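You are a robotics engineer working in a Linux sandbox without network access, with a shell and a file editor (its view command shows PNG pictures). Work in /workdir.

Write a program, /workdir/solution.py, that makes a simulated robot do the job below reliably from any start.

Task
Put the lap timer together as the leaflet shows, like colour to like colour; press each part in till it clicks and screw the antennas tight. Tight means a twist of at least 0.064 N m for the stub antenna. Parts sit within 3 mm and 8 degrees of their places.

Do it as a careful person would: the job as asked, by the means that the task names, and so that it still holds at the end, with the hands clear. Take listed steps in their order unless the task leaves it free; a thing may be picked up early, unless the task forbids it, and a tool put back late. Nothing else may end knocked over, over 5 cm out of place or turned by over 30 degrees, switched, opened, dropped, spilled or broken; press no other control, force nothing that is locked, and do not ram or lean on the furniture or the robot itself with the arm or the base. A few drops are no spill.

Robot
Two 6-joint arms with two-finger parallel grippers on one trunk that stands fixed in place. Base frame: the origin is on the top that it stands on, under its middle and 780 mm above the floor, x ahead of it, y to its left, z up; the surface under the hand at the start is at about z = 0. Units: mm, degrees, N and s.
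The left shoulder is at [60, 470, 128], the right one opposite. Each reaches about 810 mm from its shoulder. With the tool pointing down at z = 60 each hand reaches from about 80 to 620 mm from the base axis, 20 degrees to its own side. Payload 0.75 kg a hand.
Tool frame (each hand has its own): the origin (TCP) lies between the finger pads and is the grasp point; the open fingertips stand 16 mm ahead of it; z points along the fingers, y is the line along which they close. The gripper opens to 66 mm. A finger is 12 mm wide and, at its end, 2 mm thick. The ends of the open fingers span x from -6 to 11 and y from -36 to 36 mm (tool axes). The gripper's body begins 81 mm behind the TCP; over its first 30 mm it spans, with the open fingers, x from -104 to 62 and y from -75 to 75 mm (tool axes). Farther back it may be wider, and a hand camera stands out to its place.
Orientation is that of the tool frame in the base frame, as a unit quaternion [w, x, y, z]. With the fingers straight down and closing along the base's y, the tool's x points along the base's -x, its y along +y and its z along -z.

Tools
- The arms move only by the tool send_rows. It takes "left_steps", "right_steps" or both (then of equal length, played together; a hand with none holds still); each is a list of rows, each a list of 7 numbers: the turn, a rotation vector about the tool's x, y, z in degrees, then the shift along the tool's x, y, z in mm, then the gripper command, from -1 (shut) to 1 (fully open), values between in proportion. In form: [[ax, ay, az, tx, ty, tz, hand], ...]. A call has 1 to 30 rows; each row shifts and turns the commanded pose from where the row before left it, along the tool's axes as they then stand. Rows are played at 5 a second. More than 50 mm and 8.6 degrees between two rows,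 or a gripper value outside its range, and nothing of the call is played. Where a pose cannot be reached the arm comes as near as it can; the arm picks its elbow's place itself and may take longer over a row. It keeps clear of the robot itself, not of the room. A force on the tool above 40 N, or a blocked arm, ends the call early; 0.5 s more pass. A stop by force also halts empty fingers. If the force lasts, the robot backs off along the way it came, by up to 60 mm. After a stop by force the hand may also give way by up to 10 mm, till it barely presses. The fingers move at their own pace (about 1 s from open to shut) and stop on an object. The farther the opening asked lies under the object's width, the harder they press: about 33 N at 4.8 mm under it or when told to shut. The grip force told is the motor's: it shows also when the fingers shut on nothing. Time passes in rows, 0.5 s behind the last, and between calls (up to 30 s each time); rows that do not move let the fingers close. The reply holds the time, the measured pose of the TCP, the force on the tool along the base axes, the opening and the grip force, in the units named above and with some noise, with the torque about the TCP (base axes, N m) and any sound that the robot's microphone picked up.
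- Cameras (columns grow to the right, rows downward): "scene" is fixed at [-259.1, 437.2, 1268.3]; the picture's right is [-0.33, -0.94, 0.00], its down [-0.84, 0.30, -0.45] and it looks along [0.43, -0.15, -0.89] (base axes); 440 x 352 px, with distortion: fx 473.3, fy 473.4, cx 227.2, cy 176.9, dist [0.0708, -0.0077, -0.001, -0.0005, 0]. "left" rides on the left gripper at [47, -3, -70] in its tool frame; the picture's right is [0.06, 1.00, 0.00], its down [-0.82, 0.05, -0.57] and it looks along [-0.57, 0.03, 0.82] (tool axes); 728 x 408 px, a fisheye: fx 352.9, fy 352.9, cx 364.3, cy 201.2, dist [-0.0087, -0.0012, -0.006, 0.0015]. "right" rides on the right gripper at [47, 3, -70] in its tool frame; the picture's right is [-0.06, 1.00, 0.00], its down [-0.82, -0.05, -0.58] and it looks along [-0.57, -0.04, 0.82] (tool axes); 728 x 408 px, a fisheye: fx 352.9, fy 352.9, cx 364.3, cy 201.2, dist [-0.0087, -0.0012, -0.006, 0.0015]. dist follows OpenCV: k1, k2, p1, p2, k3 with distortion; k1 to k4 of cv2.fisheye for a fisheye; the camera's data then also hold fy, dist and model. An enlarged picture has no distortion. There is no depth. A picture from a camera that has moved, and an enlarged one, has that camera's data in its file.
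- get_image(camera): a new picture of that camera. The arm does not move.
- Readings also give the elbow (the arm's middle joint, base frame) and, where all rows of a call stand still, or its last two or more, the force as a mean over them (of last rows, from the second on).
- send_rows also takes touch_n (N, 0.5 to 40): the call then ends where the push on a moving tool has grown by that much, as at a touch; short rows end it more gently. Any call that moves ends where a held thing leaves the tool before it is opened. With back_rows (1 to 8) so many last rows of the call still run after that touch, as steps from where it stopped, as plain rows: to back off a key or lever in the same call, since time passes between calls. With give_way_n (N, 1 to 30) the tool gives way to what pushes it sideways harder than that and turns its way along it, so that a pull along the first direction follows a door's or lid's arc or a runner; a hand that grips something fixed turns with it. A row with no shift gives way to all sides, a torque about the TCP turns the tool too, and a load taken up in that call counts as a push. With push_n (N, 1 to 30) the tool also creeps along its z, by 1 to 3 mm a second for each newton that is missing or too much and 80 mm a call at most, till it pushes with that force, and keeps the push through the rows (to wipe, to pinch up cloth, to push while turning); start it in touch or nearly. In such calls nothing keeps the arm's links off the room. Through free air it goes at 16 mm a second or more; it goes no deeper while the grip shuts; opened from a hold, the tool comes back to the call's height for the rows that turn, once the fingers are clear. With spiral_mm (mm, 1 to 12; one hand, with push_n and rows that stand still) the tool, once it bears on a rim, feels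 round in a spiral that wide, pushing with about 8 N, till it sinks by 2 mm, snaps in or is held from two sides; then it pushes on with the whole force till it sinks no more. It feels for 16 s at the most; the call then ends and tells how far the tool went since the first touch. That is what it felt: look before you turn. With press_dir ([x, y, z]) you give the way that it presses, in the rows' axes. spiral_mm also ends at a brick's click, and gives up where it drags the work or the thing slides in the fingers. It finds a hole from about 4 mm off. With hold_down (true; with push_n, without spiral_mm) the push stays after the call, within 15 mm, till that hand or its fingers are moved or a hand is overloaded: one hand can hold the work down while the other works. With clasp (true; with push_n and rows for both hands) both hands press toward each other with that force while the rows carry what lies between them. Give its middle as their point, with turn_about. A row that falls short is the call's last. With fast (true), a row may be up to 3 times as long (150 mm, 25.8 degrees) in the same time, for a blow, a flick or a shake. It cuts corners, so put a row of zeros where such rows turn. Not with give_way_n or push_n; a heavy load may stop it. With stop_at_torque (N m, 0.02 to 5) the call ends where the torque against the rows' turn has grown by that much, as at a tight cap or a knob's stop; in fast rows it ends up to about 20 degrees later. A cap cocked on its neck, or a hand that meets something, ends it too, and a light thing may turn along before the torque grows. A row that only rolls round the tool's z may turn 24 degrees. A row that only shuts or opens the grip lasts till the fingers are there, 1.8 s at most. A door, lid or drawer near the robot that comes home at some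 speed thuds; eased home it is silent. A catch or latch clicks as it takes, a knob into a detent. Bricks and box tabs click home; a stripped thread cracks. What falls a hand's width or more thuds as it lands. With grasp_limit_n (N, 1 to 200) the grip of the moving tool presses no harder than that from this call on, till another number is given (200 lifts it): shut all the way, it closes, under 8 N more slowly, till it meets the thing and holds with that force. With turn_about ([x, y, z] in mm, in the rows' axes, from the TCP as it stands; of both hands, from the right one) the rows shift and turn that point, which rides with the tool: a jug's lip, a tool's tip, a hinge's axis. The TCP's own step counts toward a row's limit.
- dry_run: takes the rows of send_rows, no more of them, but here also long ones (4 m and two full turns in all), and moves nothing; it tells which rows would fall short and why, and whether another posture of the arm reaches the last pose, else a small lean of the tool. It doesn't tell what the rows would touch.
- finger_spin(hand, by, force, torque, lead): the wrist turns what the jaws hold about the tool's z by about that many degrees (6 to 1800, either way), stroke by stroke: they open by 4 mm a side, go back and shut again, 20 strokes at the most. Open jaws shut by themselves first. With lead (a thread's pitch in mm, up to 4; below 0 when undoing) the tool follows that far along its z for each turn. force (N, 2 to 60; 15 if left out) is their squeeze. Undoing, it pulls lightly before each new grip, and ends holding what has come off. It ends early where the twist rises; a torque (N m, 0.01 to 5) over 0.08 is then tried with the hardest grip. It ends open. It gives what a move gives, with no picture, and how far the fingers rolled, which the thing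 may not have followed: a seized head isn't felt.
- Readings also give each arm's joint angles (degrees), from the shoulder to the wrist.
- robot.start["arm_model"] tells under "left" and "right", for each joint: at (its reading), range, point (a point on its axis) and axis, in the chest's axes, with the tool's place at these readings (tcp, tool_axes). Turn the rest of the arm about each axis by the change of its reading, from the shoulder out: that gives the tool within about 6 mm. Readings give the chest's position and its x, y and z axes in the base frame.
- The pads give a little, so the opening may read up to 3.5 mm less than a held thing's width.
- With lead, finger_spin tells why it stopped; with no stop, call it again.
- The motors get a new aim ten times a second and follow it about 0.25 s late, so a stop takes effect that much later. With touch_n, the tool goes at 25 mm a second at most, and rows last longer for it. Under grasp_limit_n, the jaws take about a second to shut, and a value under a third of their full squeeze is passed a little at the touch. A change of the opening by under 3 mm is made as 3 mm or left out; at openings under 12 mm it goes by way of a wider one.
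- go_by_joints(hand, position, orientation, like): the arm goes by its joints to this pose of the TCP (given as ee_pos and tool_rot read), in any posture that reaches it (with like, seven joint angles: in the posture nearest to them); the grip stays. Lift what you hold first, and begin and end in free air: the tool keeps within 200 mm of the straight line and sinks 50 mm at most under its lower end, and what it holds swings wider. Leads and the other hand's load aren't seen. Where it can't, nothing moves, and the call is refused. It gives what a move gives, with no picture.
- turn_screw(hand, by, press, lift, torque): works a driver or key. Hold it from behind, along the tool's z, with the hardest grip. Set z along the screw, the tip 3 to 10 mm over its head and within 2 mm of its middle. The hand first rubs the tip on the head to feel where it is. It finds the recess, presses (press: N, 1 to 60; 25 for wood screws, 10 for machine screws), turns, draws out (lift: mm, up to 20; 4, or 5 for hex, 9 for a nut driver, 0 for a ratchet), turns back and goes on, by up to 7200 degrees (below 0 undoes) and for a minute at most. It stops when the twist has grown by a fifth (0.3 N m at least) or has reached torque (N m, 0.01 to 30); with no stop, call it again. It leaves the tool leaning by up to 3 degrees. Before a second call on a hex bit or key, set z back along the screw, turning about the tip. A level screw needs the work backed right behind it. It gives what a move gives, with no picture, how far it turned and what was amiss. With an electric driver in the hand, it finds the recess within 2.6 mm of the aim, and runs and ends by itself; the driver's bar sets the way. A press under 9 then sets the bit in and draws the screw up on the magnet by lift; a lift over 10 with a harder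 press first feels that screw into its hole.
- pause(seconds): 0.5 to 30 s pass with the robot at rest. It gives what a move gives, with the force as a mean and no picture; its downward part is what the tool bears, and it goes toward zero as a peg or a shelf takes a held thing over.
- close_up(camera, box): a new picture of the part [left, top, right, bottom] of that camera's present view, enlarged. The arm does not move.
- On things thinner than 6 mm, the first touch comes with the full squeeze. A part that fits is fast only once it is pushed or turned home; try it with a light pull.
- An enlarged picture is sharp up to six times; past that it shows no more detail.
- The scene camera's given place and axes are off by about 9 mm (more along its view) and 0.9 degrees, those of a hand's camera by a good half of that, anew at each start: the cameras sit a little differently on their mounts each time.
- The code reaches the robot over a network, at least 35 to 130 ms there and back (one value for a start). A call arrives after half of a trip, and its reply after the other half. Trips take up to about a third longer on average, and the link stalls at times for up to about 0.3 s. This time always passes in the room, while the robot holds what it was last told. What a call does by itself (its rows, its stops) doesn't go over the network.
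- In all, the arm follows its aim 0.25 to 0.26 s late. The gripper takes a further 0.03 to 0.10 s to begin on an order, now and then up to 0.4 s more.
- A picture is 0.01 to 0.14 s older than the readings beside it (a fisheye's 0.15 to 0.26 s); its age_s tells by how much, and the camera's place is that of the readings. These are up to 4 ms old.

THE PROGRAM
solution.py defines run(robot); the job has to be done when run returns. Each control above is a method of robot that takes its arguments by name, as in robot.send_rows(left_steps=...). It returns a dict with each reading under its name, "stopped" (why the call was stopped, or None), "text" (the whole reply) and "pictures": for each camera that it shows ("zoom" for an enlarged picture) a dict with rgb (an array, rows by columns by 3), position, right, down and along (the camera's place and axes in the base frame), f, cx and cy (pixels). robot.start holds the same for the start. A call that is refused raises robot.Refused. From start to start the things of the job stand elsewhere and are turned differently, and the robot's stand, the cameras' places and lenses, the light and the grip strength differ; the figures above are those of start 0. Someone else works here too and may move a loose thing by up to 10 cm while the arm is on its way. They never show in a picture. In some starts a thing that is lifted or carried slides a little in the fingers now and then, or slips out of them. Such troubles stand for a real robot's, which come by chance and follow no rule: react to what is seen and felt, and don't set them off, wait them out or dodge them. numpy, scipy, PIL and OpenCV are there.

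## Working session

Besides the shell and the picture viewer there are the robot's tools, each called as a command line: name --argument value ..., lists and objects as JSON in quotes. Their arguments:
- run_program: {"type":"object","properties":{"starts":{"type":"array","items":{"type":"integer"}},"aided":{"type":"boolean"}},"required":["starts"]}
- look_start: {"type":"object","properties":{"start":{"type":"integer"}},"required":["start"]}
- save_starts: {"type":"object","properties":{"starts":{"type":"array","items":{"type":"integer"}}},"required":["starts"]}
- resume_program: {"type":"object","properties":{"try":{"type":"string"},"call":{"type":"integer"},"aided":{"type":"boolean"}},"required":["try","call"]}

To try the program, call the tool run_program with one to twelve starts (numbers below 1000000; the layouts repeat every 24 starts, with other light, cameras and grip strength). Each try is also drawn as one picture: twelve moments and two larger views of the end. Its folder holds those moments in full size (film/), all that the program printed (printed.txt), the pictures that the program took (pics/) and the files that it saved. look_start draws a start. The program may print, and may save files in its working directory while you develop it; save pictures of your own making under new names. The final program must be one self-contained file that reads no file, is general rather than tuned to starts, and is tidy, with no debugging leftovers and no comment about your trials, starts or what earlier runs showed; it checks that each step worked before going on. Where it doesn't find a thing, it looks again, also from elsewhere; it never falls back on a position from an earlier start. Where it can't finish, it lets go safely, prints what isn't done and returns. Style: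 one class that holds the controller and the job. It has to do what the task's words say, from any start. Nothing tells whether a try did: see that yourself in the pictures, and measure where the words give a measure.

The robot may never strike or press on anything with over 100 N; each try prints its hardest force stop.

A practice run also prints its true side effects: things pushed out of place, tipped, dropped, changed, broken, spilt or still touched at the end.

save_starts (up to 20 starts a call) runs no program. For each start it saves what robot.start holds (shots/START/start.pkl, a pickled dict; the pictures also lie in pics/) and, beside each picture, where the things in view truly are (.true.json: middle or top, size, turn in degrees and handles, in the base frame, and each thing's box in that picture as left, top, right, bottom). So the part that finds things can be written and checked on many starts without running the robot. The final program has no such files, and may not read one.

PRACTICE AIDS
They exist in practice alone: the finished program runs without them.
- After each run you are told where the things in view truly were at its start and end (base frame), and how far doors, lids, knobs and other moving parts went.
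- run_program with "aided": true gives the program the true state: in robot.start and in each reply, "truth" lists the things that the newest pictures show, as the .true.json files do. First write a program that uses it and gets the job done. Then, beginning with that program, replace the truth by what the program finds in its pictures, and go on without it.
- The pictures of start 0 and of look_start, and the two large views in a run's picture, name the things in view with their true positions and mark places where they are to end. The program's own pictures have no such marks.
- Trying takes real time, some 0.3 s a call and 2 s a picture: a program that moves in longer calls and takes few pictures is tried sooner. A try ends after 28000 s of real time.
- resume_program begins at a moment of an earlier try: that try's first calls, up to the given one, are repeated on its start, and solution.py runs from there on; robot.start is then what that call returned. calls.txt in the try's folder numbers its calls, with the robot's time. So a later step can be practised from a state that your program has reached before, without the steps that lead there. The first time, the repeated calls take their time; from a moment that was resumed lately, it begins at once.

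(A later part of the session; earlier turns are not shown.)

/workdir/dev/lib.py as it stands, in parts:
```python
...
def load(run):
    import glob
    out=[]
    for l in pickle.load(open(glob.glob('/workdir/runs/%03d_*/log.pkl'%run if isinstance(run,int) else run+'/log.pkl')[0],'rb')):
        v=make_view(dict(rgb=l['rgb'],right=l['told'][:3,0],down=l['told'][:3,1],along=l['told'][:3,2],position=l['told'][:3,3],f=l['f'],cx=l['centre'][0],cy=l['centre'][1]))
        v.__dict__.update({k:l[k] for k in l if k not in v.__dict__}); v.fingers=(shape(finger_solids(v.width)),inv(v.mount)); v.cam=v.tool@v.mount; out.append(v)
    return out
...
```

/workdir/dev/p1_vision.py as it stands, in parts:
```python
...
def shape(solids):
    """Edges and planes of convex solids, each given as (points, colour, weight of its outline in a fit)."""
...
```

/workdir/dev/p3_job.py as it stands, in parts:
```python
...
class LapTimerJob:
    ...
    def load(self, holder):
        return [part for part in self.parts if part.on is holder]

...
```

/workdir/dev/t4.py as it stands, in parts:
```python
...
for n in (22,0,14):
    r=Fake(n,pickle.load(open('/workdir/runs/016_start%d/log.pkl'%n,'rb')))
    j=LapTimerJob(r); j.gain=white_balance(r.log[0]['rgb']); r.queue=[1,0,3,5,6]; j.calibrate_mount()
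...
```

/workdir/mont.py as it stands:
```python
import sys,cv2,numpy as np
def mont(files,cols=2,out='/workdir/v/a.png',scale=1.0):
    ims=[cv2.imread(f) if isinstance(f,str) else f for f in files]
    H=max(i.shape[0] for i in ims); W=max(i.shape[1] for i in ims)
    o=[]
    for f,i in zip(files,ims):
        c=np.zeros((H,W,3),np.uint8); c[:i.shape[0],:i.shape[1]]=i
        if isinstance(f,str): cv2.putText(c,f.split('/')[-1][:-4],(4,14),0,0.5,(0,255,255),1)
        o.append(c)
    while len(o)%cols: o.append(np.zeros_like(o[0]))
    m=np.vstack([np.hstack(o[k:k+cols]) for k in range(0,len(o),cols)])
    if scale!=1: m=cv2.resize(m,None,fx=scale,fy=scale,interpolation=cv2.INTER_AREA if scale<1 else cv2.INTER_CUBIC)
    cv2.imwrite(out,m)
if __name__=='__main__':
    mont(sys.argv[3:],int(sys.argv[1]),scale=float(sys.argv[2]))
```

```bash
cd /workdir/dev; cat p2_models.py; cat dbg.py x2.py ed.py off.py b.sh
```

```text
# The hand and the things of the job

SLOTS = dict(red=57, yellow=19, green=-19, blue=-57)
RACK_SLOTS = dict(yellow=69, blue=23, red=-23, green=-69)
POSTS = ((66, 69), (22, 23), (-22, -23), (-66, -69))
HOLDERS = (39, -39)


def finger_solids(width):
    """The two fingers, in the tool's frame; only their ends count in a fit."""
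    tip = [(x, y, 16) for x in (8.9, -1.1) for y in (-0.1, 1.6)]
    middle = [(x, y, -20) for x in (16, -14.1) for y in (3.5, 17.8)]
    root = [(x, y, z) for x in (24, -26) for y in (7, 29) for z in (-52, -73)]
    return [(np.array([(x, side * (width / 2 + y), z) for x, y, z in points]), "black", weight)
            for side in (-1, 1) for points, weight in ((tip + middle, 1), (middle + root, 0))]


@lru_cache
def hand_points(width):
    """Points on the whole hand, in the tool's frame."""
    body = (block(-2, 0, 66, 152, -110, -73), block(51, 0, 22, 44, -92, -70), block(-75, 0, 80, 44, -143, -97))
    return wireframe(shape(finger_solids(width) + [(points, "black", 0) for points in body]))


def thing(name, solids, key=None, rests=(((0, 0, 0), 360),), **details):
    """A thing with its pose on what carries it (on; None is the desk).

    key is the colour, middle and area of a patch to spot it by; rests are the turns in which it can lie,
    each with the span of headings that look different.
    """
    model = shape(solids)
    rests = [(lifted(frame(turn=turn), -apply(frame(turn=turn), model.points)[:, 2].min()), span) for turn, span in rests]
    usual = dict(name=name, model=model, key=key, rests=rests, pose=None, on=None, last_seen=None, cradle=None, tried=[])
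    return SimpleNamespace(**{**usual, **details})


def grips(pinch, depth, yaw=0, pitches=(0, 12, -12, 24, -24), shifts=(0,), rolls=(0,), along=1.0):
    """Ways to pinch a part at a point: the tool's pose in the part's frame before and after the fingers shut."""
    def tool(flip, pitch, shift, roll):
        return frame(pinch, (0, 0, yaw + flip)) @ DOWN @ frame(turn=(roll, pitch, 0)) @ frame((-along, shift, -depth))
    return [SimpleNamespace(open=tool(flip, pitch, shift, roll), shut=tool(flip, pitch, 0, 0), shift=shift,
                            cost=0.05 * pitch ** 2 + 0.05 * shift ** 2 + 0.3 * roll ** 2)
            for flip, pitch, shift, roll in product((0, 180), pitches, shifts, rolls)]


def timer_base():
    """The base has its origin on the desk under its middle, and x towards the antenna posts."""
    solids = [(block(0.5, 0, 148.6, 172, 3, 10, 5, 0.85), "grey", 0.3),
              (block(59.4, 0, 30.8, 172, 10, 26.8, 5, 0.85), "grey", 0.5),
              (block(-18.5, 0, 104, 163, 10, 12.9), "board", 0),
              (block(-14.6, 27, 10.1, 58.6, 12.9, 20.35, 0.4, 0.4), "white", 1),
              (block(-14.6, 19, 3.45, 36.5, 20.33, 20.37), "hole", 1),
              (block(-14.6, 47, 3.45, 12.5, 20.33, 20.37), "hole", 1),
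              (lathe(-13.6, -51, [(10, 12.9), (10, 19.25)]), "white", 1),
              (lathe(-13.6, -51, [(4.35, 19.23), (4.35, 19.27)]), "hole", 1)]
    solids += [(block(x, 0, 2.5, 164, 10, 18), "grey", 0) for x in (-69.75, 32.75)]
    solids += [(block(-18.5, y, 105, 2.5, 10, 18), "grey", 0) for y in (-80.75, 80.75)]
    for colour, y in SLOTS.items():
        solids += [(block(18.4, y, 10.1, 24.5, 12.9, 20.35, 0.4, 0.4), colour, 1),
                   (block(18.4, y, 3.48, 18.5, 20.33, 20.37), "hole", 1)]
    for y, _ in POSTS:
        solids += [(lathe(62.45, y, [(4.7, 26.8), (4.7, 28.45)], 12), "gold", 0.5),
                   (lathe(62.45, y, [(3, 28.45), (3, 35), (2, 36)], 12), "gold", 1)]
    for y in HOLDERS:
        solids += [(block(-51.5, y, 24.8, 71.8, 12.9, 14.55), "black", 0),
                   (block(-51.5, y - 34.5, 24.8, 2.8, 14.55, 28.65, 0.4, 0.4), "red", 1),
                   (block(-51.5, y + 34.5, 24.8, 2.8, 14.55, 28.65), "black", 0)]
        solids += [(block(-51.5, y + at, a, b, 14.55, 14.6), "white", 1)
                   for at, a, b in ((-13.85, 1.8, 8.5), (-13.85, 8.5, 1.8), (14.05, 1.8, 10))]
    base = thing("base", solids, ("blue", (18.4, SLOTS["blue"], 19), 300))
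    base.rests = [(frame(), 360)]
    return base


def parts_rack():
    return thing("rack", [(block(0, 0, 199.7, 189.8, 0, 14, 6, 0.8), "rack", 0.3)])


def leaflet():
    """The standing leaflet has its origin under the middle of its front foot."""
    wedge = np.array([(x, y, z) for x, z in ((0, 0), (134, 265), (193, 0)) for y in (-210, 210)])
    return thing("leaflet", [(wedge, "white", 0)])


def wall():
    return thing("wall", [(block(100, 0, 200, 2400, 0, 900), "white", 0)])


def card(colour):
    """A receiver card; like the other upright parts, it has its origin at the end that goes in."""
    solids = [(np.vstack([block(0, 0, 8.7, 25.8, 31, 39, 1, 1), block(0, 0, 6.7, 23.8, 30, 31)]), colour, 1),
              (block(0, 0, 2.8, 25.7, 9, 30), colour, 1), (block(0, 0, 9, 19.6, 12.2, 29.4, 0.3, 0.3), "silver", 0.5),
              (block(0, 0, 2.8, 18, 0, 9), colour, 0.5)]
    return thing(f"{colour} card", solids, (colour, (0, 0, 35), 300), [((0, 90, 0), 360), ((90, 0, 0), 360)],
                 turns=[spin(0), spin(180)], grips=grips((0, 0, 35), 8), size=26, opening=42,
                 seat=frame((18.4, SLOTS[colour], 11.35)), entry=9, push=18, cradle=frame((-79, RACK_SLOTS[colour], 5)))


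def processor():
    solids = [(block(0, 0, 2.8, 57.7, 9, 37.7), "pcb", 1), (block(-2.9, 11, 5.75, 25.9, 12, 34.5), "black", 0.5),
              (block(-2, -16.1, 4, 15.5, 22, 34), "silver", 0.5),
              (block(0, -8, 2.8, 36, 0, 9), "gold", 0), (block(0, 20, 2.8, 12, 0, 9), "gold", 0)]
    return thing("processor", solids, ("pcb", (0, 0, 24), 1000), [((0, 90, 0), 360), ((0, -90, 0), 360)],
                 turns=[spin(0)], grips=grips((0, 0, 32), 9), size=58, opening=66,
                 seat=frame((-14.6, 27, 11.35)), entry=9, push=20, cradle=frame((-32, 42, 5)))


def beeper():
    solids = [(lathe(0, 0, [(11, 9), (11, 21.5), (10.5, 22)]), "black", 1), (lathe(0, 0, [(4, 0), (4, 9)]), "black", 0.3)]
    return thing("beeper", solids, ("black", (0, 0, 15), 520), [((0, 0, 0), 1)],
                 turns=[spin(a) for a in range(0, 360, 15)], grips=grips((0, 0, 16), 10), size=22, opening=42,
                 seat=frame((-13.6, -51, 10.25)), entry=9, push=20)


def cell(y):
    """A cell has its origin in its middle, and its red end towards -y."""
    solids = moved([(lathe(0, 0, [(9, -23.5), (9, 31.5), (8, 32.5)]), "purple", 1),
                    (lathe(0, 0, [(8, -32.5), (9, -31.5), (9, -23.5)]), "red", 1)], frame(turn=(-90, 0, 0)))
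    return thing("cell", solids, ("purple", (0, 4.5, 0), 1000),
                 turns=[frame(turn=(0, a, 0)) for a in range(-32, 33, 8)], grips=grips((0, 0, 0), 11, 90), size=18,
                 opening=40, seat=frame((-51.5, y, 23.55)), entry=14, push=26)


def hood():
    solids = [(block(0, 0, 114, 172, 0, 46.5, 4.2, 1.8), "cream", 1), (block(0, 0, 15, 63.4, 46.5, 64, 2.8, 1.8), "orange", 1)]
    solids += [(block(0, side * y, 58.5, 1.9, 46.48, 46.52), "hole", 1) for side in (-1, 1) for y in range(48, 73, 6)]
    ways = grips((0, 0, 57), 9, 90, (0, 10, -10), (0, 10, -10, 19, -19), (0, 7, -7))
    return thing("hood", solids, ("orange", (0, 0, 60), 1300), [((0, 0, 0), 180)],
                 turns=[spin(0), spin(180)], grips=ways, size=16, opening=40, seat=frame((-17.3, 0, 10.5)), entry=8, push=28)


def antenna(y, rack_y):
    solids = [(lathe(0, 0, [(4.95, 34), (8.05, 38.5), (8.05, 65.8), (6.07, 70)]), "black", 1),
              (lathe(0, 0, [(5.25, 11.3), (4.95, 34)]), "black", 1), (lathe(0, 0, [(6.4, 0), (6.4, 10.8)]), "brass", 1),
              (lathe(0, 0, [(6.4, 10.8), (6.1, 11.3)]), "gold", 0.5)]
    return thing("antenna", solids, ("black", (0, 0, 46), 700), [((0, 90, 0), 360)],
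                 turns=[spin(a) for a in range(0, 360, 15)], grips=grips((0, 0, 60), 8, pitches=(0,), along=0), size=16,
                 opening=34, seat=frame((62.45, y, 28.2)), entry=7.8, cradle=frame((79.5, rack_y, 4.5)))


import pickle,time as _time,traceback
np.set_printoptions(precision=1,suppress=True,linewidth=200)
_KNOWN=('time','left_mean','hardest','stops so','left_ee','left_tool','left_force','left_torque','left_width','left_grip','left_joint ','left_elbow','right','chest','left joints allow')
_out=open('dbg.txt','w',buffering=1)
def say(*a): print(*a,file=_out)
_fit=fit; _last=[None]
def fit(*a,**k):
    _last[0]=_fit(*a,**k); return _last[0]
class Spy:
    def __init__(s,r): s.r=r; s.start=r.start; s.Refused=r.Refused; s.n=0; s.pic=None
    def __getattr__(s,k):
        def f(**kw):
            s.n+=1; o=getattr(s.r,k)(**kw)
            if k=='close_up': s.pic=o['pictures']['zoom']
            elif k not in('dry_run','get_image'):
                e=[l for l in o['text'].split('\n') if not l.startswith(_KNOWN)]
                if e: say('   ! call',s.n,e)
            return o
        return f
class D(LapTimerJob):
    def __init__(s,robot):
        s.log=[]; super().__init__(Spy(robot))
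    def state(s,t=''):
        r=s.reply; say('  ',t,'#%d'%s.robot.n,'t',r['time'],'tool',twist(s.tool@DOWN),'F',r.get('left_mean force',r['left_force']),'T',r['left_torque'],'w',r['left_width'],'elb',r['left_elbow'][1])
    def look(s,box=NEAR):
        v=super().look(box); p=dict(s.robot.pic); p['rgb']=cv2.imencode('.jpg',p['rgb'][...,::-1],[1,97])[1]
        s.log.append(dict(pic=p,call=s.robot.n,read=s.read,lean=s.lean,rise=s.rise,mount=s.mount,gain=s.gain,width=s.width,q=s.reply['left_joint angles'],
            things=[(t.name,s.pose_of(t),'hand' if t.on is s.hand else t.on and t.on.name) for t in [s.base,s.rack,*s.parts,*s.room]]))
        return v
    def calibrate_mount(s):
        o=super().calibrate_mount(); say('mount %.2f'%_last[0].score,twist(s.mount@inv(s.nominal_mount))); return o
    def locate(s,v,h,*a,**k):
        o=super().locate(v,h,*a,**k); say('    p%d'%(len(s.log)-1),h.name,'%.2f %d'%(_last[0].score,_last[0].count),twist(h.pose)[[0,1,5]],'lean',s.lean[:2],'rise %.1f'%s.rise,'' if o else 'FAILED'); return o
    def seek(s,v,i):
        t=_time.time(); o=super().seek(v,i); say('    p%d seek'%(len(s.log)-1),i.name,'%.2f'%o[0],None if o[1] is None else twist(o[1]),'%.0fs'%(_time.time()-t)); return o
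    def sight(s,p,*a):
        try: super().sight(p,*a)
        finally: say('    p%d sight'%(len(s.log)-1),'%.2f %d'%(_last[0].score,_last[0].count),None if p.pose is None else twist(p.pose))
    def check_hold(s,v,search):
        o=super().check_hold(v,search); s.hs=_last[0].score; return o
    def gauge(s,*a,**k):
        o=super().gauge(*a,**k); h=s.held; say('       held %.2f'%s.hs,twist(DOWN@h.pose),'miss',o); return o
    def choose_grip(s,p,*a,**k):
        t=_time.time(); g=super().choose_grip(p,*a,**k); say('   grip cost %.0f'%g.cost,'tool',twist(s.pose_of(p)@g.tool@DOWN),'open',g.opening,'%.1fs'%(_time.time()-t)); return g
    def travel(s,g,*a,**k):
        t=_time.time(); o=super().travel(g,*a,**k); s.state('travelled %.0fs'%(_time.time()-t)); return o
    def set_grip(s,w):
        super().set_grip(w); s.state('grip')
    def push(s,*a,**k):
        s.state('before'); o=super().push(*a,**k); s.state('pushed'); return o
    def install(s,p):
        say('=====',p.name,'#%d'%s.robot.n,'p%d'%len(s.log))
        try: return super().install(p)
        except RuntimeError as e: say('TROUBLE',e); raise
    def survey(s):
        super().survey(); say('room',[twist(t.pose)[[0,1,5]] for t in s.room[1:]])
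    def truth(s,name):
        return [(t['centre'],t['yaw'],t['tilt'],t['foot_top_z']) for t in s.robot.get_image(camera='left').get('truth',[]) if name in t['name']]
    def go(s,f):
        try: f()
        except Exception: say(traceback.format_exc()); print(traceback.format_exc()[-600:])
        finally: pickle.dump(s.log,open('log.pkl','wb'))
def run(robot):
    j=D(robot); j.go(j.run)
def sub(f,a,b):
    s=open(f).read(); assert s.count(a)==1,(a,s.count(a)); open(f,'w').write(s.replace(a,b))
def method(name,text,f='p3_job.py'):
    """replace a whole method (or function when text is not indented)"""
    import re
    s=open(f).read(); ind='    ' if text.startswith('    ') or not text else ''
    m=re.search(r'^'+ind+r'def '+name+r'\(.*?(?=\n\n+'+ind+r'[^ \n]|\n\n\n|\Z)',s,re.S|re.M); assert m,name
    open(f,'w').write(s[:m.start()]+text.rstrip('\n')+s[m.end():] if text else s[:m.start()]+s[m.end()+2:])
"""offline harness: replays recorded survey pictures"""
import sys,pickle,json,glob,time
sys.path.insert(0,'/workdir')
from mont import mont
exec(''.join(open('/workdir/dev/'+f).read() for f in('p1_vision.py','p2_models.py','p3_job.py')))
np.set_printoptions(precision=1,suppress=True,linewidth=170)
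def truth(n):
    T=json.load(open(glob.glob('/workdir/shots/%d/pics/*scene*.true.json'%(n%24))[0])); return T if isinstance(T,list) else T.get('things',T)
def picture(l): return dict(rgb=l['rgb'],right=l['told'][:3,0],down=l['told'][:3,1],along=l['told'][:3,2],position=l['told'][:3,3],f=l['f'],cx=l['centre'][0],cy=l['centre'][1])
class Fake:
    def __init__(s,n,log): s.start=pickle.load(open('/workdir/shots/%d/start.pkl'%n,'rb')); s.log=log; s.queue=[]
    def close_up(s,camera,box): return dict(pictures=dict(zoom=picture(s.log[s.queue.pop(0)])))
def overlay(view,rgb,items,box=None,s=1,gain=1.3):
    x,y,w,h=box or (0,0,*view.size)
    im=cv2.resize(cv2.convertScaleAbs(rgb[y:y+h,x:x+w,::-1],alpha=gain),None,fx=s,fy=s,interpolation=cv2.INTER_CUBIC)
    for k,(M,p) in enumerate(items):
        m=outline(view,M,p,[t for i,t in enumerate(items) if i!=k])
        for q in (project(view,apply(p,m.points))-(x,y)+0.5)*s-0.5: cv2.circle(im,(int(q[0]*8),int(q[1]*8)),6,(255,255,0),-1,cv2.LINE_AA,3)
    return im
#!/bin/bash
cd /workdir/dev; cat p1_vision.py p2_models.py p3_job.py dbg.py $1 > ../solution.py; python3 -m py_compile ../solution.py && echo built
```

```bash
cd /workdir/dev; sed -n 268,292p p3_job.py; cd ../runs; ls; ls 019_start3; grep -n "=====" 019_start3/dbg.txt
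```

```text
        found = fit(view, self.whole(holder), inv(view.camera) @ holder.pose, spread, self.backdrop(view, holder), search)
        if found.score < least or found.count < 40:
            return False
        self.lean = self.lean - apply(spin(-self.bearing(self.read)), plumb((view.camera @ found.pose)[:3, 2]))
        self.rise -= (self.tool @ self.mount @ found.pose)[2, 3]
        self.levels.append((self.read[:3, 3], self.lean, self.rise))
        view.camera = self.tool @ self.mount
        seen = view.camera @ found.pose
        holder.pose = frame((*seen[:2, 3], 0), (0, 0, heading(seen)))
        return True

    def guesses(self, view, item):
        """Poses that would put a thing's key patch on a patch of that colour that nothing known accounts for."""
        keys = [item.key] if item.key else []
        keys += [(part.key[0], apply(part.pose, part.key[1]), part.key[2]) for part in self.load(item)]
        eye, others = view.camera[:3, 3], self.known(item, *self.load(item))
        for colour, point, area in [key for key in keys if key[0] != "black"][::-1][:4] or keys[-1:]:
            taken = [apply(self.pose_of(o), o.key[1]) - eye for o in others if o.key and o.key[0] == colour]
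            for middle, pixels in zip(*blobs(view, colour)):
                ray = rays_of(view, middle)
                way = view.camera[:3, :3] @ ray
                if way[2] > -0.3 or any(norm(np.cross(way, spot)) < 16 for spot in taken):
                    continue
                heights = {o.name: eye[2] + way[2] * cast(o.model, inv(view.camera) @ self.pose_of(o), ray[None])[0][0]
                           for o in others}
002_start1
004_start16
005_start2
006_start3
007_start3
008_start7
009_start21
010_start21
011_start3
012_start3
013_start0
015_start22
016_start0
016_start1
016_start12
016_start14
016_start16
016_start20
016_start22
016_start4
017_start3
018_start3
019_start22
019_start3
calls.txt
dbg.txt
film
film.png
log.pkl
pics
printed.txt
solution.py
29:===== red card #10 p5
62:===== yellow card #43 p17
89:===== green card #70 p26
122:===== green card #100 p37
145:===== green card #119 p44
164:===== green card #133 p49
183:===== green card #148 p54
```

```bash
cd /workdir/runs; sed -n 1,145p 019_start3/dbg.txt | cut -c1-210
```

```text
mount 0.97 [-0.6  0.7  4.5 -0.1 -0.2 -0.4]
    p1 seek base 0.85 [290.2 294.4  -0.2   0.6   1.1  -0.5] 2s
    p1 base 0.85 693 [294.6 291.8  -0.5] lean [-0.3 -1. ] rise 0.6 
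    p1 seek rack 0.72 [269.1  70.3   3.6   0.2  -0.1  -0.5] 8s
    p1 rack 0.72 470 [269.7  71.3  -0.5] lean [ 0.2 -1.1] rise 0.2 
    p2 base 0.89 461 [298.8 291.4  -0.8] lean [-0.7 -1.1] rise 0.1 
    p2 rack 0.79 451 [270.9  67.2  -0.8] lean [-0.6 -0.8] rise -0.4 
    p3 base 0.90 676 [298.8 293.7  -0.5] lean [-0.5 -1. ] rise -0.4 
    p3 rack 0.66 604 [273.8  68.6  -0.4] lean [-0.2 -1.3] rise -0.7 
    p4 base 0.69 488 [300.1 294.2  -0.2] lean [-0.1 -1.2] rise -0.0 
    p4 rack 0.66 362 [275.3  69.2  -0.1] lean [-0.5 -1.2] rise 0.3 
    p4 seek beeper 1.00 [172.4 232.4   0.6   0.2   0.   -0.1] 0s
    p4 seek beeper 1.00 [173.6 230.1  -1.2   0.8   0.5  -0. ] 0s
    p4 seek beeper 1.00 [176.3 229.7  -1.1  -0.1   0.3  -0.1] 0s
    p4 seek beeper 0.08 [343.1 280.4   9.6   0.1   0.1   0.1] 0s
    p4 seek cell 0.85 [431.7  28.5   7.7  -1.1  -3.2 138.6] 0s
    p4 seek cell 0.91 [150.4 317.3   7.2  -0.2  -0.1  13.3] 0s
    p4 seek cell 0.93 [437.7  26.    7.2  -0.1  -0.  136.4] 0s
    p4 seek cell 0.89 [438.2  26.8   5.3  -0.5  -1.7 137.1] 0s
    p4 seek cell 0.00 None 0s
    p4 seek cell 0.91 [150.4 317.3   7.2  -0.2  -0.1  13.3] 0s
    p4 seek cell 0.91 [152.4 317.5   6.7  -0.4  -0.4  14.1] 0s
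    p4 seek cell 0.00 None 0s
    p4 seek hood 0.99 [328.  488.7   2.    0.    0.1 102.3] 0s
    p4 seek hood 0.00 None 0s
    p4 seek hood 0.00 None 0s
    p4 seek hood 0.00 None 0s
room [array([350., 649.,  89.]), array([470., 376.,  -4.])]
===== red card #10 p5
   grip cost 3 tool [197.3  46.4  48.    0.    0.   -0.1] open 42 0.1s
   travelled 6s #12 t 26.4 tool [199.   46.9 101.4   0.   -0.3   0.5] F [-2.8, 7.7, -0.8] T [-0.2, -0.13, -0.02] w 42.0 elb 316.1
    p5 rack 0.86 458 [274.3  66.8  -0.7] lean [-0.4 -1.1] rise -1.1 
    p5 sight 0.95 218 [-79.  -23.    4.9   0.   -0.   -0.3]
    p6 rack 0.76 376 [274.3  66.4  -0.8] lean [-0.3 -1.2] rise -1.4 
    p6 sight 0.93 270 [-78.9 -23.    5.   -0.   -0.3  -0.5]
    p7 rack 0.77 321 [274.1  66.9  -0.8] lean [-0.4 -1.3] rise -0.8 
    p7 sight 0.89 356 [-78.8 -23.    5.2   0.1  -0.6  -0.3]
   grip #19 t 32.3 tool [195.1  44.2  47.5   0.1  -0.3  -1.3] F [0.41, -0.66, 4.56] T [0.15, -0.02, -0.03] w 24.8 elb 299.1
   travelled 7s #23 t 38.3 tool [320.4 350.9  94.3   0.1  -0.4  -0.1] F [0.5, 0.4, 2.6] T [0.03, 0.22, 0.03] w 24.8 elb 460.1
    p8 base 0.93 569 [295.6 292.2  -0.9] lean [-0.4 -0.7] rise 0.4 
       held 0.75 [ -0.8   0.1 -41.5   0.7   0.3   0.3] miss [ 4.8  1.8 42. ]
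    p9 base 0.95 548 [296.  291.4  -0.9] lean [-0.6 -0.7] rise 0.7 
       held 0.65 [ -1.2  -0.2 -39.4   1.1  -1.2   1.1] miss [-0.7  0.6 22.7]
    p10 base 0.90 508 [296.  291.3  -0.9] lean [-0.6 -0.6] rise 0.1 
       held 0.60 [ -1.8  -0.4 -39.8   0.6   0.4   0.9] miss [-0.7  0.  12.6]
    p11 base 0.94 514 [295.7 291.6  -1.1] lean [-0.7 -0.7] rise 0.4 
       held 0.66 [ -1.2  -0.2 -39.6   1.   -0.9   1.2] miss [ 1.  -0.9 12.1]
    p12 base 0.90 507 [295.8 291.4  -0.9] lean [-0.7 -0.8] rise -0.0 
       held 0.67 [ -1.8  -0.1 -38.7   1.5  -0.8   1.2] miss [-0.9  0.  11.5]
    p13 base 0.93 491 [295.9 291.5  -0.9] lean [-0.6 -0.8] rise -0.2 
       held 0.68 [ -1.9  -0.2 -38.6   1.5  -0.9   1.2] miss [-0.9  0.  10.7]
    p14 base 0.93 492 [295.9 291.4  -0.9] lean [-0.6 -0.8] rise 0.1 
       held 0.68 [ -1.9  -0.2 -38.6   1.5  -0.9   1.2] miss [-0.9  0.  10.3]
   before #36 t 46.3 tool [316.8 349.1  60.2  -1.3   0.9  -2.3] F [3.6, -3.7, -0.7] T [0.0, 0.32, 0.06] w 24.8 elb 452.9
   ! call 37 ['the left tool went since the first touch: [1.1, -0.3, -4.4]', 'heard: snap', 'stopped in row 10 (left hand): it sank and bears again, or is held from two sides; the commanded pose is now the meas
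   pushed #38 t 54.5 tool [317.7 349.1  54.   -1.8  -0.8  -2.2] F [0.27, -0.38, 2.41] T [0.17, -0.06, -0.03] w 24.8 elb 453.0
    p15 base 0.93 479 [295.9 291.3  -0.9] lean [-0.6 -0.9] rise 0.3 
       held 0.69 [ -4.6   0.2 -37.    2.6   2.2   1.2] miss [-1.3 -0.1  5.7]
   grip #40 t 56.2 tool [317.8 349.6  54.3  -1.6  -0.9  -2.1] F [-0.79, 0.48, -0.5] T [-0.17, -0.22, 0.03] w 32.0 elb 453.0
    p16 base 0.82 523 [295.4 292.   -0.9] lean [-0.5 -0.5] rise 0.2 
    p16 sight 0.83 224 [20.4 57.2 12.4  0.1  0.3 -0.8]
===== yellow card #43 p17
   grip cost 4 tool [197.  137.   48.    0.    0.   -0.8] open 42 0.1s
   travelled 3s #45 t 61.6 tool [198.7 136.5 101.7  -0.5  -0.6  -0.3] F [-3.1, 4.8, 0.2] T [0.24, 0.02, -0.02] w 42.0 elb 389.1
    p17 rack 0.83 483 [273.5  67.3  -0.8] lean [-0.5 -1.2] rise -1.0 
    p17 sight 0.99 219 [-79.2  69.    5.3  -0.1   0.2  -0. ]
    p18 rack 0.75 454 [273.2  66.9  -0.9] lean [-0.4 -1.2] rise -0.9 
    p18 sight 0.99 279 [-79.2  69.    5.5  -0.1   0.2  -0.1]
    p19 rack 0.73 437 [273.   66.9  -1. ] lean [-0.4 -1.3] rise -0.8 
    p19 sight 0.90 354 [-79.1  68.9   5.4  -0.2   0.1  -0.1]
   grip #52 t 67.6 tool [196.4 138.1  48.5  -0.1   0.1  -0.9] F [-0.12, -0.95, 5.44] T [0.16, 0.12, -0.02] w 24.8 elb 366.0
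   travelled 5s #56 t 72.7 tool [313.1 312.   95.3  -0.2   0.4  -0.2] F [0.5, -1.3, 2.8] T [0.08, 0.16, 0.03] w 24.8 elb 452.0
    p20 base 0.93 473 [296.1 292.1  -0.9] lean [-0.6 -0.7] rise -0.1 
       held 0.69 [ -2.2  -0.2 -42.    0.3   0.3   0.4] miss [-4.1  0.5 41.8]
    p21 base 0.90 428 [296.5 291.8  -0.8] lean [-0.7 -0.7] rise 0.1 
       held 0.72 [ -1.9  -0.1 -42.1   0.4  -0.1   0.5] miss [ 1.   1.  21.7]
    p22 base 0.89 443 [295.5 290.9  -0.8] lean [-0.5 -0.8] rise 0.4 
       held 0.77 [ -2.   -0.1 -42.3   0.3   0.3   0.5] miss [-0.5 -1.  13.3]
    p23 base 0.89 438 [296.8 291.8  -0.9] lean [-0.7 -0.8] rise -0.1 
       held 0.74 [ -2.3  -0.2 -42.5   0.1   0.9   0.3] miss [-0.2 -0.  10.2]
   before #63 t 77.2 tool [317.4 311.   64.1  -0.4  -0.2  -1.1] F [0.3, -0.4, 2.5] T [0.06, 0.23, 0.03] w 24.8 elb 442.0
   ! call 64 ['the left tool went since the first touch: [2.8, -0.2, -5.5]', 'heard: snap', 'stopped in row 10 (left hand): it sank and bears again, or is held from two sides; the commanded pose is now the meas
   pushed #65 t 85.4 tool [319.2 310.9  54.8  -0.9  -0.8  -1.3] F [0.44, -0.07, 3.13] T [0.09, 0.04, -0.02] w 24.8 elb 438.9
    p24 base 0.85 414 [296.6 291.9  -0.9] lean [-0.7 -0.8] rise 0.0 
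       held 0.74 [ -5.4   0.4 -41.3   1.4   5.9   0.9] miss [-0.6  0.1  2.1]
   grip #67 t 87.1 tool [319.1 310.8  54.9  -1.   -0.8  -1.3] F [1.21, -1.0, 0.64] T [0.14, 0.11, -0.03] w 32.0 elb 438.9
    p25 base 0.82 456 [296.  292.1  -0.8] lean [-0.7 -0.5] rise -0.2 
    p25 sight 0.84 224 [20.7 18.9 12.7  0.   0.3  0. ]
===== green card #70 p26
   grip cost 21 tool [195.5  -0.8  47.6   0.1  12.   -0.9] open 42 0.1s
   travelled 3s #72 t 93.1 tool [210.3  -1.9 100.3  -0.7  11.4  -0.4] F [-1.5, 5.2, 0.7] T [0.23, -0.03, -0.08] w 41.6 elb 270.1
    p26 rack 0.73 340 [274.9  68.7  -1.4] lean [-0.1 -1.2] rise -1.8 
    p26 sight 0.99 185 [-79.  -69.    5.1  -0.    0.    0. ]
    p27 rack 0.65 369 [274.3  68.8  -1.5] lean [-0.2 -1.6] rise -1.6 
    p27 sight 0.93 236 [-79.1 -69.1   5.4  -0.1   0.    0.1]
    p28 rack 0.77 468 [274.3  68.4  -1.5] lean [ 0.9 -1.9] rise -1.5 
    p28 sight 0.83 309 [-78.3 -69.2   4.7  -0.1  -0.9  -0. ]
   grip #79 t 99.0 tool [195.7   2.1  46.4   0.4  11.1  -1.5] F [0.51, -0.39, 3.66] T [0.1, -0.02, -0.01] w 24.8 elb 260.9
   travelled 12s #83 t 107.8 tool [311.4 273.3  94.6 -16.1   0.6 178.4] F [0.9, 0.7, 1.3] T [0.11, 0.17, 0.05] w 24.8 elb 451.1
    p29 base 0.69 313 [300.3 291.7  -0.7] lean [-0.5 -0.7] rise 0.0 
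       held 0.75 [  6.4  -0.2 -41.1  -0.3 -11.8   0.1] miss [-3.9 -0.1 41.9]
    p30 base 0.64 284 [300.6 291.7  -0.6] lean [-0.6 -0.8] rise -0.3 
       held 0.70 [  6.3  -0.6 -41.6  -2.  -11.2  -0.8] miss [ 0.5  0.4 21.1]
    p31 base 0.64 272 [300.5 291.6  -0.7] lean [-0.6 -0.8] rise -0.1 
       held 0.77 [  6.4  -0.6 -41.2  -2.1 -11.8  -0.9] miss [ 0.6  0.6 13. ]
    p32 base 0.68 264 [300.4 291.5  -0.7] lean [-0.6 -0.8] rise 0.3 
       held 0.78 [  6.4  -0.5 -41.2  -2.1 -11.8  -0.8] miss [-0.8 -0.6 10.4]
    p33 base 0.66 254 [300.5 291.3  -0.6] lean [-0.5 -0.8] rise 0.1 
       held 0.74 [  5.3  -0.8 -42.9  -2.2  -8.5  -1.1] miss [ 1.8 -0.1 10.4]
    p34 base 0.62 255 [300.2 291.3  -0.7] lean [-0.5 -0.8] rise 0.0 
       held 0.67 [  3.9  -1.3 -44.   -2.8  -5.1  -1.4] miss [2.4 1.5 9.7]
    p35 base 0.58 252 [300.2 291.   -0.8] lean [-0.4 -1. ] rise 0.2 
       held 0.60 [  1.2  -1.3 -45.5  -2.6   0.9  -1.5] miss [3.7 0.3 9.9]
   before #96 t 116.0 tool [ 318.9  272.8   66.7    8.5   -4.2 -178.7] F [-3.5, 4.0, -1.5] T [-0.05, -0.17, -0.02] w 24.8 elb 436.0
   ! call 97 ['the left tool went since the first touch: [0.2, 0.7, -1.7]']
   pushed #97 t 133.9 tool [ 319.5  272.8   59.7   10.8   -5.9 -178. ] F [1.78, 1.0, 9.96] T [-0.09, -0.21, -0.08] w 24.8 elb 435.1
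    p36 base 0.54 227 [300.3 291.1  -0.6] lean [-0.3 -1. ] rise 0.3 
       held 0.56 [  4.4  -1.6 -45.2  -2.5  -4.5  -2. ] miss [ 4.2 -1.7  3.1]
   before #98 t 133.9 tool [ 321.6  271.8   59.9   10.9   -6.1 -178.1] F [1.78, 1.0, 9.96] T [-0.09, -0.21, -0.08] w 24.8 elb 435.1
   pushed #99 t 136.8 tool [ 333.8  272.9   45.4   14.7   -8.2 -177.1] F [5.72, 2.12, 24.36] T [0.33, 0.43, 0.06] w 24.8 elb 430.1
TROUBLE the green card did not click
===== green card #100 p37
   travelled 10s #103 t 145.7 tool [319.1 273.2  96.1   2.4   4.4   2.3] F [0.1, -1.1, 3.2] T [0.16, 0.16, -0.06] w 24.8 elb 423.9
    p37 base 0.77 471 [290.9 294.4  -1.5] lean [-0.5 -0.6] rise -0.7 
       held 0.10 [  4.4  -1.6 -45.2  -2.5  -4.5  -2. ] miss [11.2 -1.5 38.7]
    p38 base 0.81 415 [290.9 294.3  -1.7] lean [-0.6 -0.5] rise -0.3 
       held 0.16 [  4.4  -1.6 -45.2  -2.5  -4.5  -2. ] miss [-0.6 -1.5 20.4]
    p39 base 0.81 398 [290.9 294.3  -1.6] lean [-0.7 -0.6] rise -0.4 
       held 0.12 [  4.4  -1.6 -45.2  -2.5  -4.5  -2. ] miss [ 0.4  0.5 13.2]
    p40 base 0.81 354 [291.2 294.   -1.6] lean [-0.6 -0.6] rise -0.5 
       held 0.20 [  4.4  -1.6 -45.2  -2.5  -4.5  -2. ] miss [-1.7  0.1  9.4]
    p41 base 0.81 391 [291.1 293.8  -1.6] lean [-0.6 -0.6] rise -0.8 
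       held 0.13 [  4.4  -1.6 -45.2  -2.5  -4.5  -2. ] miss [ 1.6 -1.3 11.5]
    p42 base 0.80 386 [291.4 294.4  -1.6] lean [-0.6 -0.6] rise -0.6 
       held 0.20 [  4.4  -1.6 -45.2  -2.5  -4.5  -2. ] miss [-0.4  0.  11.1]
   before #114 t 153.1 tool [307.8 274.4  67.9   2.7   4.3  -0. ] F [4.7, -3.1, -2.2] T [-0.16, -0.12, 0.07] w 24.8 elb 421.0
   ! call 115 ['the left tool went since the first touch: [1.5, -0.9, -3.2]']
   pushed #115 t 172.6 tool [310.2 272.9  35.    3.6   3.9   0.2] F [-0.46, 0.24, 9.67] T [0.25, 0.21, -0.06] w 24.8 elb 407.0
    p43 base 0.84 300 [291.7 294.1  -1.6] lean [-0.5 -0.8] rise -0.3 
       held 0.07 [  4.4  -1.6 -45.2  -2.5  -4.5  -2. ] miss [  2.3  -0.4 -21.3]
   before #116 t 172.6 tool [310.3 273.   35.5   3.6   3.6   0.2] F [-0.46, 0.24, 9.67] T [0.25, 0.21, -0.06] w 24.8 elb 407.0
   ! call 117 ['stopped in row 4 (left hand): the force on the tool passed its limit at 42 N (the readings are from after the stop); the commanded pose is now the measured one']
   pushed #118 t 175.7 tool [310.1 272.9  35.4   3.3   3.1   0.3] F [0.56, -0.5, 3.6] T [0.09, 0.09, 0.01] w 24.8 elb 408.0
TROUBLE the green card did not click
===== green card #119 p44
```

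```bash
cd /workdir/dev; cat > show.py <<'E'
"""show.py RUN p1 p2 ... [-s scale] [-c cols] [-b x y w h] [-raw]: logged looks with the believed outlines (state at the next look)"""
from off import *
import argparse
A=argparse.ArgumentParser(); A.add_argument('run'); A.add_argument('p',type=int,nargs='+'); A.add_argument('-s',type=float,default=0.5); A.add_argument('-c',type=int,default=4)
A.add_argument('-b',type=int,nargs=4); A.add_argument('-raw',action='store_true'); a=A.parse_args()
log=pickle.load(open(glob.glob('/workdir/runs/'+a.run+'*/log.pkl')[0],'rb'))
ims=[]
for i in a.p:
    l=log[i]; rgb=cv2.imdecode(l['pic']['rgb'],1)[...,::-1]
    x,y,w,h=a.b or (0,0,rgb.shape[1],rgb.shape[0])
    im=cv2.resize(cv2.convertScaleAbs(rgb[y:y+h,x:x+w,::-1],alpha=1.3),None,fx=a.s,fy=a.s,interpolation=cv2.INTER_AREA if a.s<1 else cv2.INTER_CUBIC)
    if not a.raw:
        for pts,col in l.get('drawn',[]):
            for q in (pts-(x,y)+0.5)*a.s-0.5: cv2.circle(im,(int(q[0]*8),int(q[1]*8)),4,col,-1,cv2.LINE_AA,3)
    cv2.putText(im,'p%d'%i,(3,14),0,0.5,(0,255,255),1); ims.append(im)
H=max(i.shape[0] for i in ims); W=max(i.shape[1] for i in ims)
while len(ims)%min(a.c,len(ims)): ims.append(ims[0]*0)
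ims=[np.pad(i,((0,H-i.shape[0]),(0,W-i.shape[1]),(0,0))) for i in ims]; c=min(a.c,len(ims))
cv2.imwrite('/workdir/v/a.png',np.vstack([np.hstack(ims[k:k+c]) for k in range(0,len(ims),c)])); print(rgb.shape)
E
python3 show.py 019_start3 28 29 32 33 34 35 36 37 -s 0.45
```

```text
(728, 728, 3)
```

View /workdir/v/a.png

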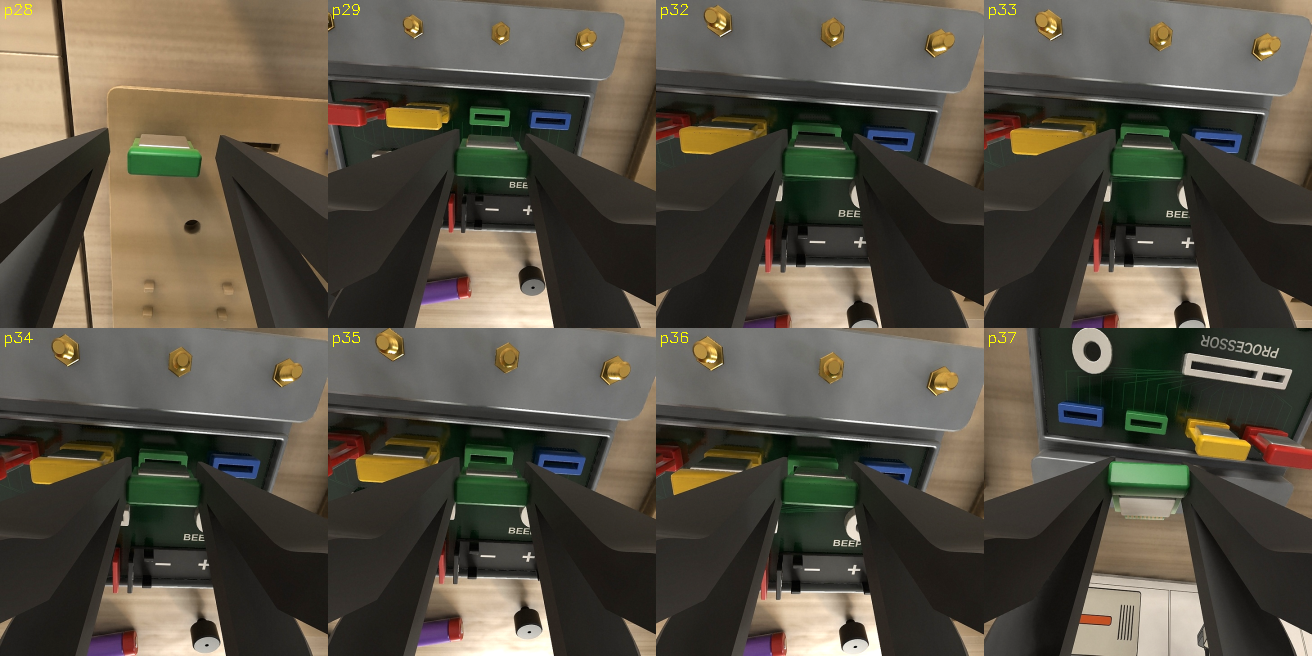

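```bash
cd /workdir/runs; grep -n "=====" 019_start22/dbg.txt; awk '/===== processor/,0' 019_start22/dbg.txt | cut -c1-200 | head -75; grep -A1 "grip #" 019_start22/dbg.txt | head -0; grep "sight" 019_start22/dbg.txt | awk '$5>0' | head -20
```

```text
29:===== red card #10 p5
56:===== yellow card #37 p14
85:===== green card #66 p24
114:===== blue card #95 p34
147:===== processor #128 p46
174:===== beeper #155 p55
207:===== beeper #190 p67
217:===== beeper #197 p69
259:===== beeper #225 p79
301:===== beeper #253 p89
===== processor #128 p46
   grip cost 1 tool [304.8 131.1  46.    0.    0.   -0.7] open 66 0.1s
   travelled 3s #130 t 153.4 tool [305.3 131.5 100.3   0.   -0.6  -0.9] F [-3.7, 3.1, 1.1] T [0.1, -0.01, 0.01] w 66.0 elb 366.9
    p46 rack 0.68 622 [336.   87.   -1.3] lean [3.4 1.6] rise -1.7 
    p46 sight 0.69 384 [-32.1  42.    5.1  -0.1   0.   -0.2]
    p47 rack 0.66 619 [336.6  87.1  -1.1] lean [3.3 1.7] rise -1.6 
    p47 sight 0.70 469 [-32.1  42.    5.3  -0.2  -0.1  -0.3]
    p48 rack 0.67 541 [337.1  87.5  -0.9] lean [3.2 1.6] rise -1.4 
    p48 sight 0.72 607 [-32.1  41.9   5.4  -0.2  -0.1  -0.3]
   grip #137 t 159.2 tool [306.6 129.8  46.6  -0.1  -0.   -1. ] F [1.31, -1.98, 6.78] T [0.35, 0.16, 0.04] w 56.7 elb 349.2
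   travelled 6s #141 t 164.2 tool [325.8 312.4  92.7   0.    0.3   2.3] F [6.1, -3.5, -1.5] T [-0.15, -0.16, 0.03] w 56.7 elb 453.0
    p49 base 0.90 304 [344.3 286.8   2.5] lean [3.1 1.7] rise 0.0 
       held 0.69 [ -1.5  -0.1 -41.1  -0.6   1.6  -0.4] miss [-4.  -1.  41.1]
    p50 base 0.80 311 [344.4 287.2   2.7] lean [3.  1.6] rise 0.2 
       held 0.51 [ -1.7   0.1 -41.1   0.2   1.8   0.2] miss [ 0.4 -0.9 24.3]
    p51 base 0.67 326 [344.7 287.6   2.8] lean [3.  1.6] rise 0.0 
       held 0.58 [ -2.    0.2 -40.9   0.3   2.4   0.4] miss [-0.1 -1.5 13.2]
    p52 base 0.65 342 [345.  287.6   2.8] lean [3.  1.6] rise 0.1 
       held 0.55 [ -2.1   0.2 -40.8   0.4   2.5   0.4] miss [ 0.5 -0.1 10.4]
   before #148 t 169.1 tool [330.  313.7  62.6  -0.1  -2.3   2.1] F [5.1, -3.5, -1.5] T [0.05, 0.19, 0.02] w 56.7 elb 446.0
   ! call 149 ['the left tool went since the first touch: [3.0, -0.3, -5.8]', 'heard: snap', 'stopped in row 10 (left hand): it sank and bears again, or is held from two sides; the commanded pose is n
   pushed #150 t 177.7 tool [332.2 314.4  52.9  -0.3  -3.6   2.3] F [-0.1, 0.13, 4.2] T [0.23, 0.06, -0.01] w 56.7 elb 444.1
    p53 base 0.59 314 [345.2 288.    2.9] lean [2.9 1.5] rise -0.2 
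       held 0.65 [ -7.    0.3 -39.9   0.6  11.1   0.4] miss [-1.7 -0.   0.9]
   grip #152 t 179.5 tool [331.9 313.9  52.6  -0.5  -3.5   2.2] F [0.41, -0.55, 1.27] T [0.11, 0.12, -0.03] w 63.9 elb 444.1
    p54 base 0.60 433 [343.7 287.1   2.5] lean [3.1 1.9] rise 0.0 
    p54 sight 0.58 410 [-14.   27.2  11.3   0.2   0.5  -0.5]
===== beeper #155 p55
   grip cost 437 tool [553.3  86.1  25.4   6.2 -23.4  29.5] open 42 0.5s
   travelled 4s #157 t 186.3 tool [525.   67.8 114.7   4.4 -24.7  30.5] F [-3.3, 4.4, -0.5] T [-0.07, -0.17, -0.07] w 41.7 elb 257.1
    p55 seek beeper 0.98 [569.   78.8   5.5  -0.6  -1.7  -2.9] 0s
   grip cost 575 tool [565.2  78.4  30.9   1.7 -25.5  12.1] open 42 0.5s
   travelled 3s #160 t 189.3 tool [541.8  75.6  78.5   2.3 -24.5  12. ] F [13.0, -13.8, 0.0] T [0.12, 0.15, 0.07] w 41.7 elb 282.0
    p56 sight 1.00 170 [560.4  87.1  -2.9   0.9  -0.3   3.4]
    p57 sight 1.00 193 [560.7  86.9  -3.4   1.   -0.5   6.9]
    p58 sight 0.93 251 [562.3  86.7  -3.2   1.2  -1.4   7.1]
   grip #167 t 195.2 tool [558.6  84.3  17.2   5.4 -24.2  21.2] F [4.07, -4.28, 1.37] T [0.2, 0.12, 0.1] w 20.4 elb 269.9
   ! call 169 ['left hand out of reach, approached as far as the arm can: row 2 (row 2: the arm is stretched; short by 6.0 mm and 0.0 degrees)']
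   travelled 8s #171 t 201.8 tool [330.  237.5  75.4 -12.3 -22.6 -56.5] F [1.7, -0.1, 3.5] T [0.11, 0.16, -0.11] w 20.4 elb 453.1
    p59 base 0.47 324 [345.4 291.6   3.3] lean [2.5 2.2] rise -3.3 
       held 0.92 [ -4.6  -0.  -20.4  -3.4  23.9 -14.8] miss [-2.6 -6.8 42.5]
    p60 base 0.56 254 [345.9 292.2   3.4] lean [2.2 2.1] rise -3.4 
       held 0.90 [ -4.1   0.  -20.8  -2.7  22.4 -14.9] miss [ 0.3 -1.4 20.2]
    p61 base 0.52 196 [345.7 291.9   3.7] lean [2.  2.1] rise -3.0 
       held 0.81 [ -4.    0.  -20.9  -2.9  23.2 -14.9] miss [-0.7  1.3 13.1]
    p62 base 0.51 212 [345.7 292.3   3.8] lean [1.9 2. ] rise -3.3 
       held 0.80 [ -4.    0.  -21.   -2.8  23.1 -14.9] miss [ 0.8 -1.  10.7]
    p63 base 0.52 211 [345.7 292.4   3.8] lean [1.9 2. ] rise -3.4 
       held 0.79 [ -4.1   0.1 -20.9  -2.7  23.2 -15. ] miss [ 0.  -0.8 10.1]
    p64 base 0.50 195 [345.6 292.1   3.8] lean [1.8 2. ] rise -3.3 
       held 0.78 [ -4.1   0.  -20.8  -2.8  23.3 -14.9] miss [ 0.2  0.5 10.5]
   before #182 t 208.8 tool [333.2 244.6  41.5 -11.6 -21.2 -55.3] F [5.3, -3.2, -4.3] T [-0.09, -0.13, 0.09] w 20.4 elb 440.1
   ! call 183 ['the left tool went since the first touch: [0.2, 0.4, -6.8]', 'heard: snap', 'stopped in row 10 (left hand): it sank and bears again, or is held from two sides; the commanded pose is no
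   pushed #184 t 214.0 tool [334.4 244.9  32.2 -12.  -22.6 -56. ] F [0.83, -0.26, 0.07] T [0.05, 0.02, -0.07] w 20.4 elb 436.9
    p65 base 0.52 149 [346.5 293.    3.8] lean [1.9 1.9] rise -3.4 
       held 0.59 [ -5.6  -0.1 -17.7  -3.2  25.  -14.9] miss [-0.6  1.1  3.8]
   grip #186 t 215.7 tool [334.4 245.1  31.9 -11.7 -22.5 -55.7] F [-0.12, 0.19, 0.16] T [0.05, -0.04, -0.07] w 28.5 elb 436.9
    p66 base 0.42 239 [346.5 293.    3.8] lean [1.9 1.9] rise -3.4 FAILED
    p66 sight 0.42 239 [-13.6 -51.   10.2   0.    0.  -75. ]
TROUBLE the base is not where it was
===== beeper #190 p67
   travelled 3s #192 t 222.1 tool [347.2 294.2 205.    1.1  -0.2 -34.8] F [-5.1, 3.2, -3.4] T [-0.1, -0.19, -0.02] w 66.0 elb 454.0
    p67 seek base 0.70 [340.9 284.7   0.1   0.2   1.3   1.4] 7s
    p67 base 0.70 472 [342.6 284.    1.3] lean [3.1 1.4] rise -0.6 
    p67 rack 0.79 364 [337.9  88.3  -2.9] lean [3.3 1.5] rise -0.9 
   grip cost 2 tool [331.1 232.5  36.3   0.    0.  -13.7] open 42 0.6s
   travelled 9s #195 t 232.5 tool [330.4 231.6  88.2  -1.1   1.1 -13.7] F [0.3, 0.0, 2.1] T [0.13, 0.04, -0.04] w 42.0 elb 416.2
    p68 base 0.59 336 [339.6 286.    2.5] lean [2.8 1.8] rise -0.4 
    p68 sight 0.00 0 None
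TROUBLE the beeper is not where it was
===== beeper #197 p69
   travelled 1s #198 t 235.7 tool [326.3 237.  198.7  -0.2   0.2 -34.7] F [1.6, -0.4, -4.1] T [-0.12, -0.05, 0.04] w 66.0 elb 439.2
    p69 base 0.64 515 [339.4 285.    0.9] lean [3.  1.5] rise -1.8 
    p69 rack 0.78 491 [335.4  87.8  -3.2] lean [3.1 1.8] rise -2.0 
    p69 seek beeper 0.17 [370.5 302.2   9.5  -0.2  -0.3   0. ] 0s
    p5 sight 0.93 225 [-78.9 -23.1   4.8  -0.1   0.    0.1]
    p6 sight 0.89 284 [-79.  -23.1   5.   -0.1  -0.   -0.2]
    p7 sight 0.65 382 [-79.1 -23.    5.5   0.1  -0.2  -0.4]
    p13 sight 0.82 241 [20.  57.1 12.5  0.2  0.3 -2.6]
    p14 sight 0.99 228 [-79.4  69.    5.6  -0.1   0.3  -0. ]
    p15 sight 0.99 288 [-79.4  69.    5.7  -0.2   0.2  -0.1]
    p16 sight 0.89 377 [-79.3  69.    5.5  -0.2   0.2  -0.1]
    p23 sight 0.80 233 [20.5 19.  12.8 -0.   0.2  0. ]
    p24 sight 0.88 228 [-79.8 -69.    5.   -0.    0.1   0.2]
    p25 sight 0.89 294 [-79.8 -69.1   5.3  -0.1  -0.2  -0.2]
    p26 sight 0.67 383 [-79.8 -69.2   5.2  -0.2  -0.1  -0.1]
    p27 sight 0.67 383 [-79.7 -69.2   5.   -0.2  -0.1  -0.1]
    p33 sight 0.82 232 [  18.6  -18.8   12.2   -0.    -0.1 -179.7]
    p34 sight 0.90 227 [-79.3  22.9   5.6  -0.1   0.2  -0. ]
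    p35 sight 0.90 287 [-79.4  22.9   5.9  -0.2   0.1  -0.1]
    p36 sight 0.79 387 [-79.3  22.8   5.6  -0.2   0.1   0.2]
    p37 sight 0.81 384 [-79.2  22.9   5.6  -0.2   0.    0.3]
    p38 sight 0.79 387 [-79.1  22.9   5.4  -0.3   0.    0.2]
    p45 sight 0.78 236 [ 18.7 -57.1  12.1  -0.1   0.7  -0. ]
    p46 sight 0.69 384 [-32.1  42.    5.1  -0.1   0.   -0.2]
```

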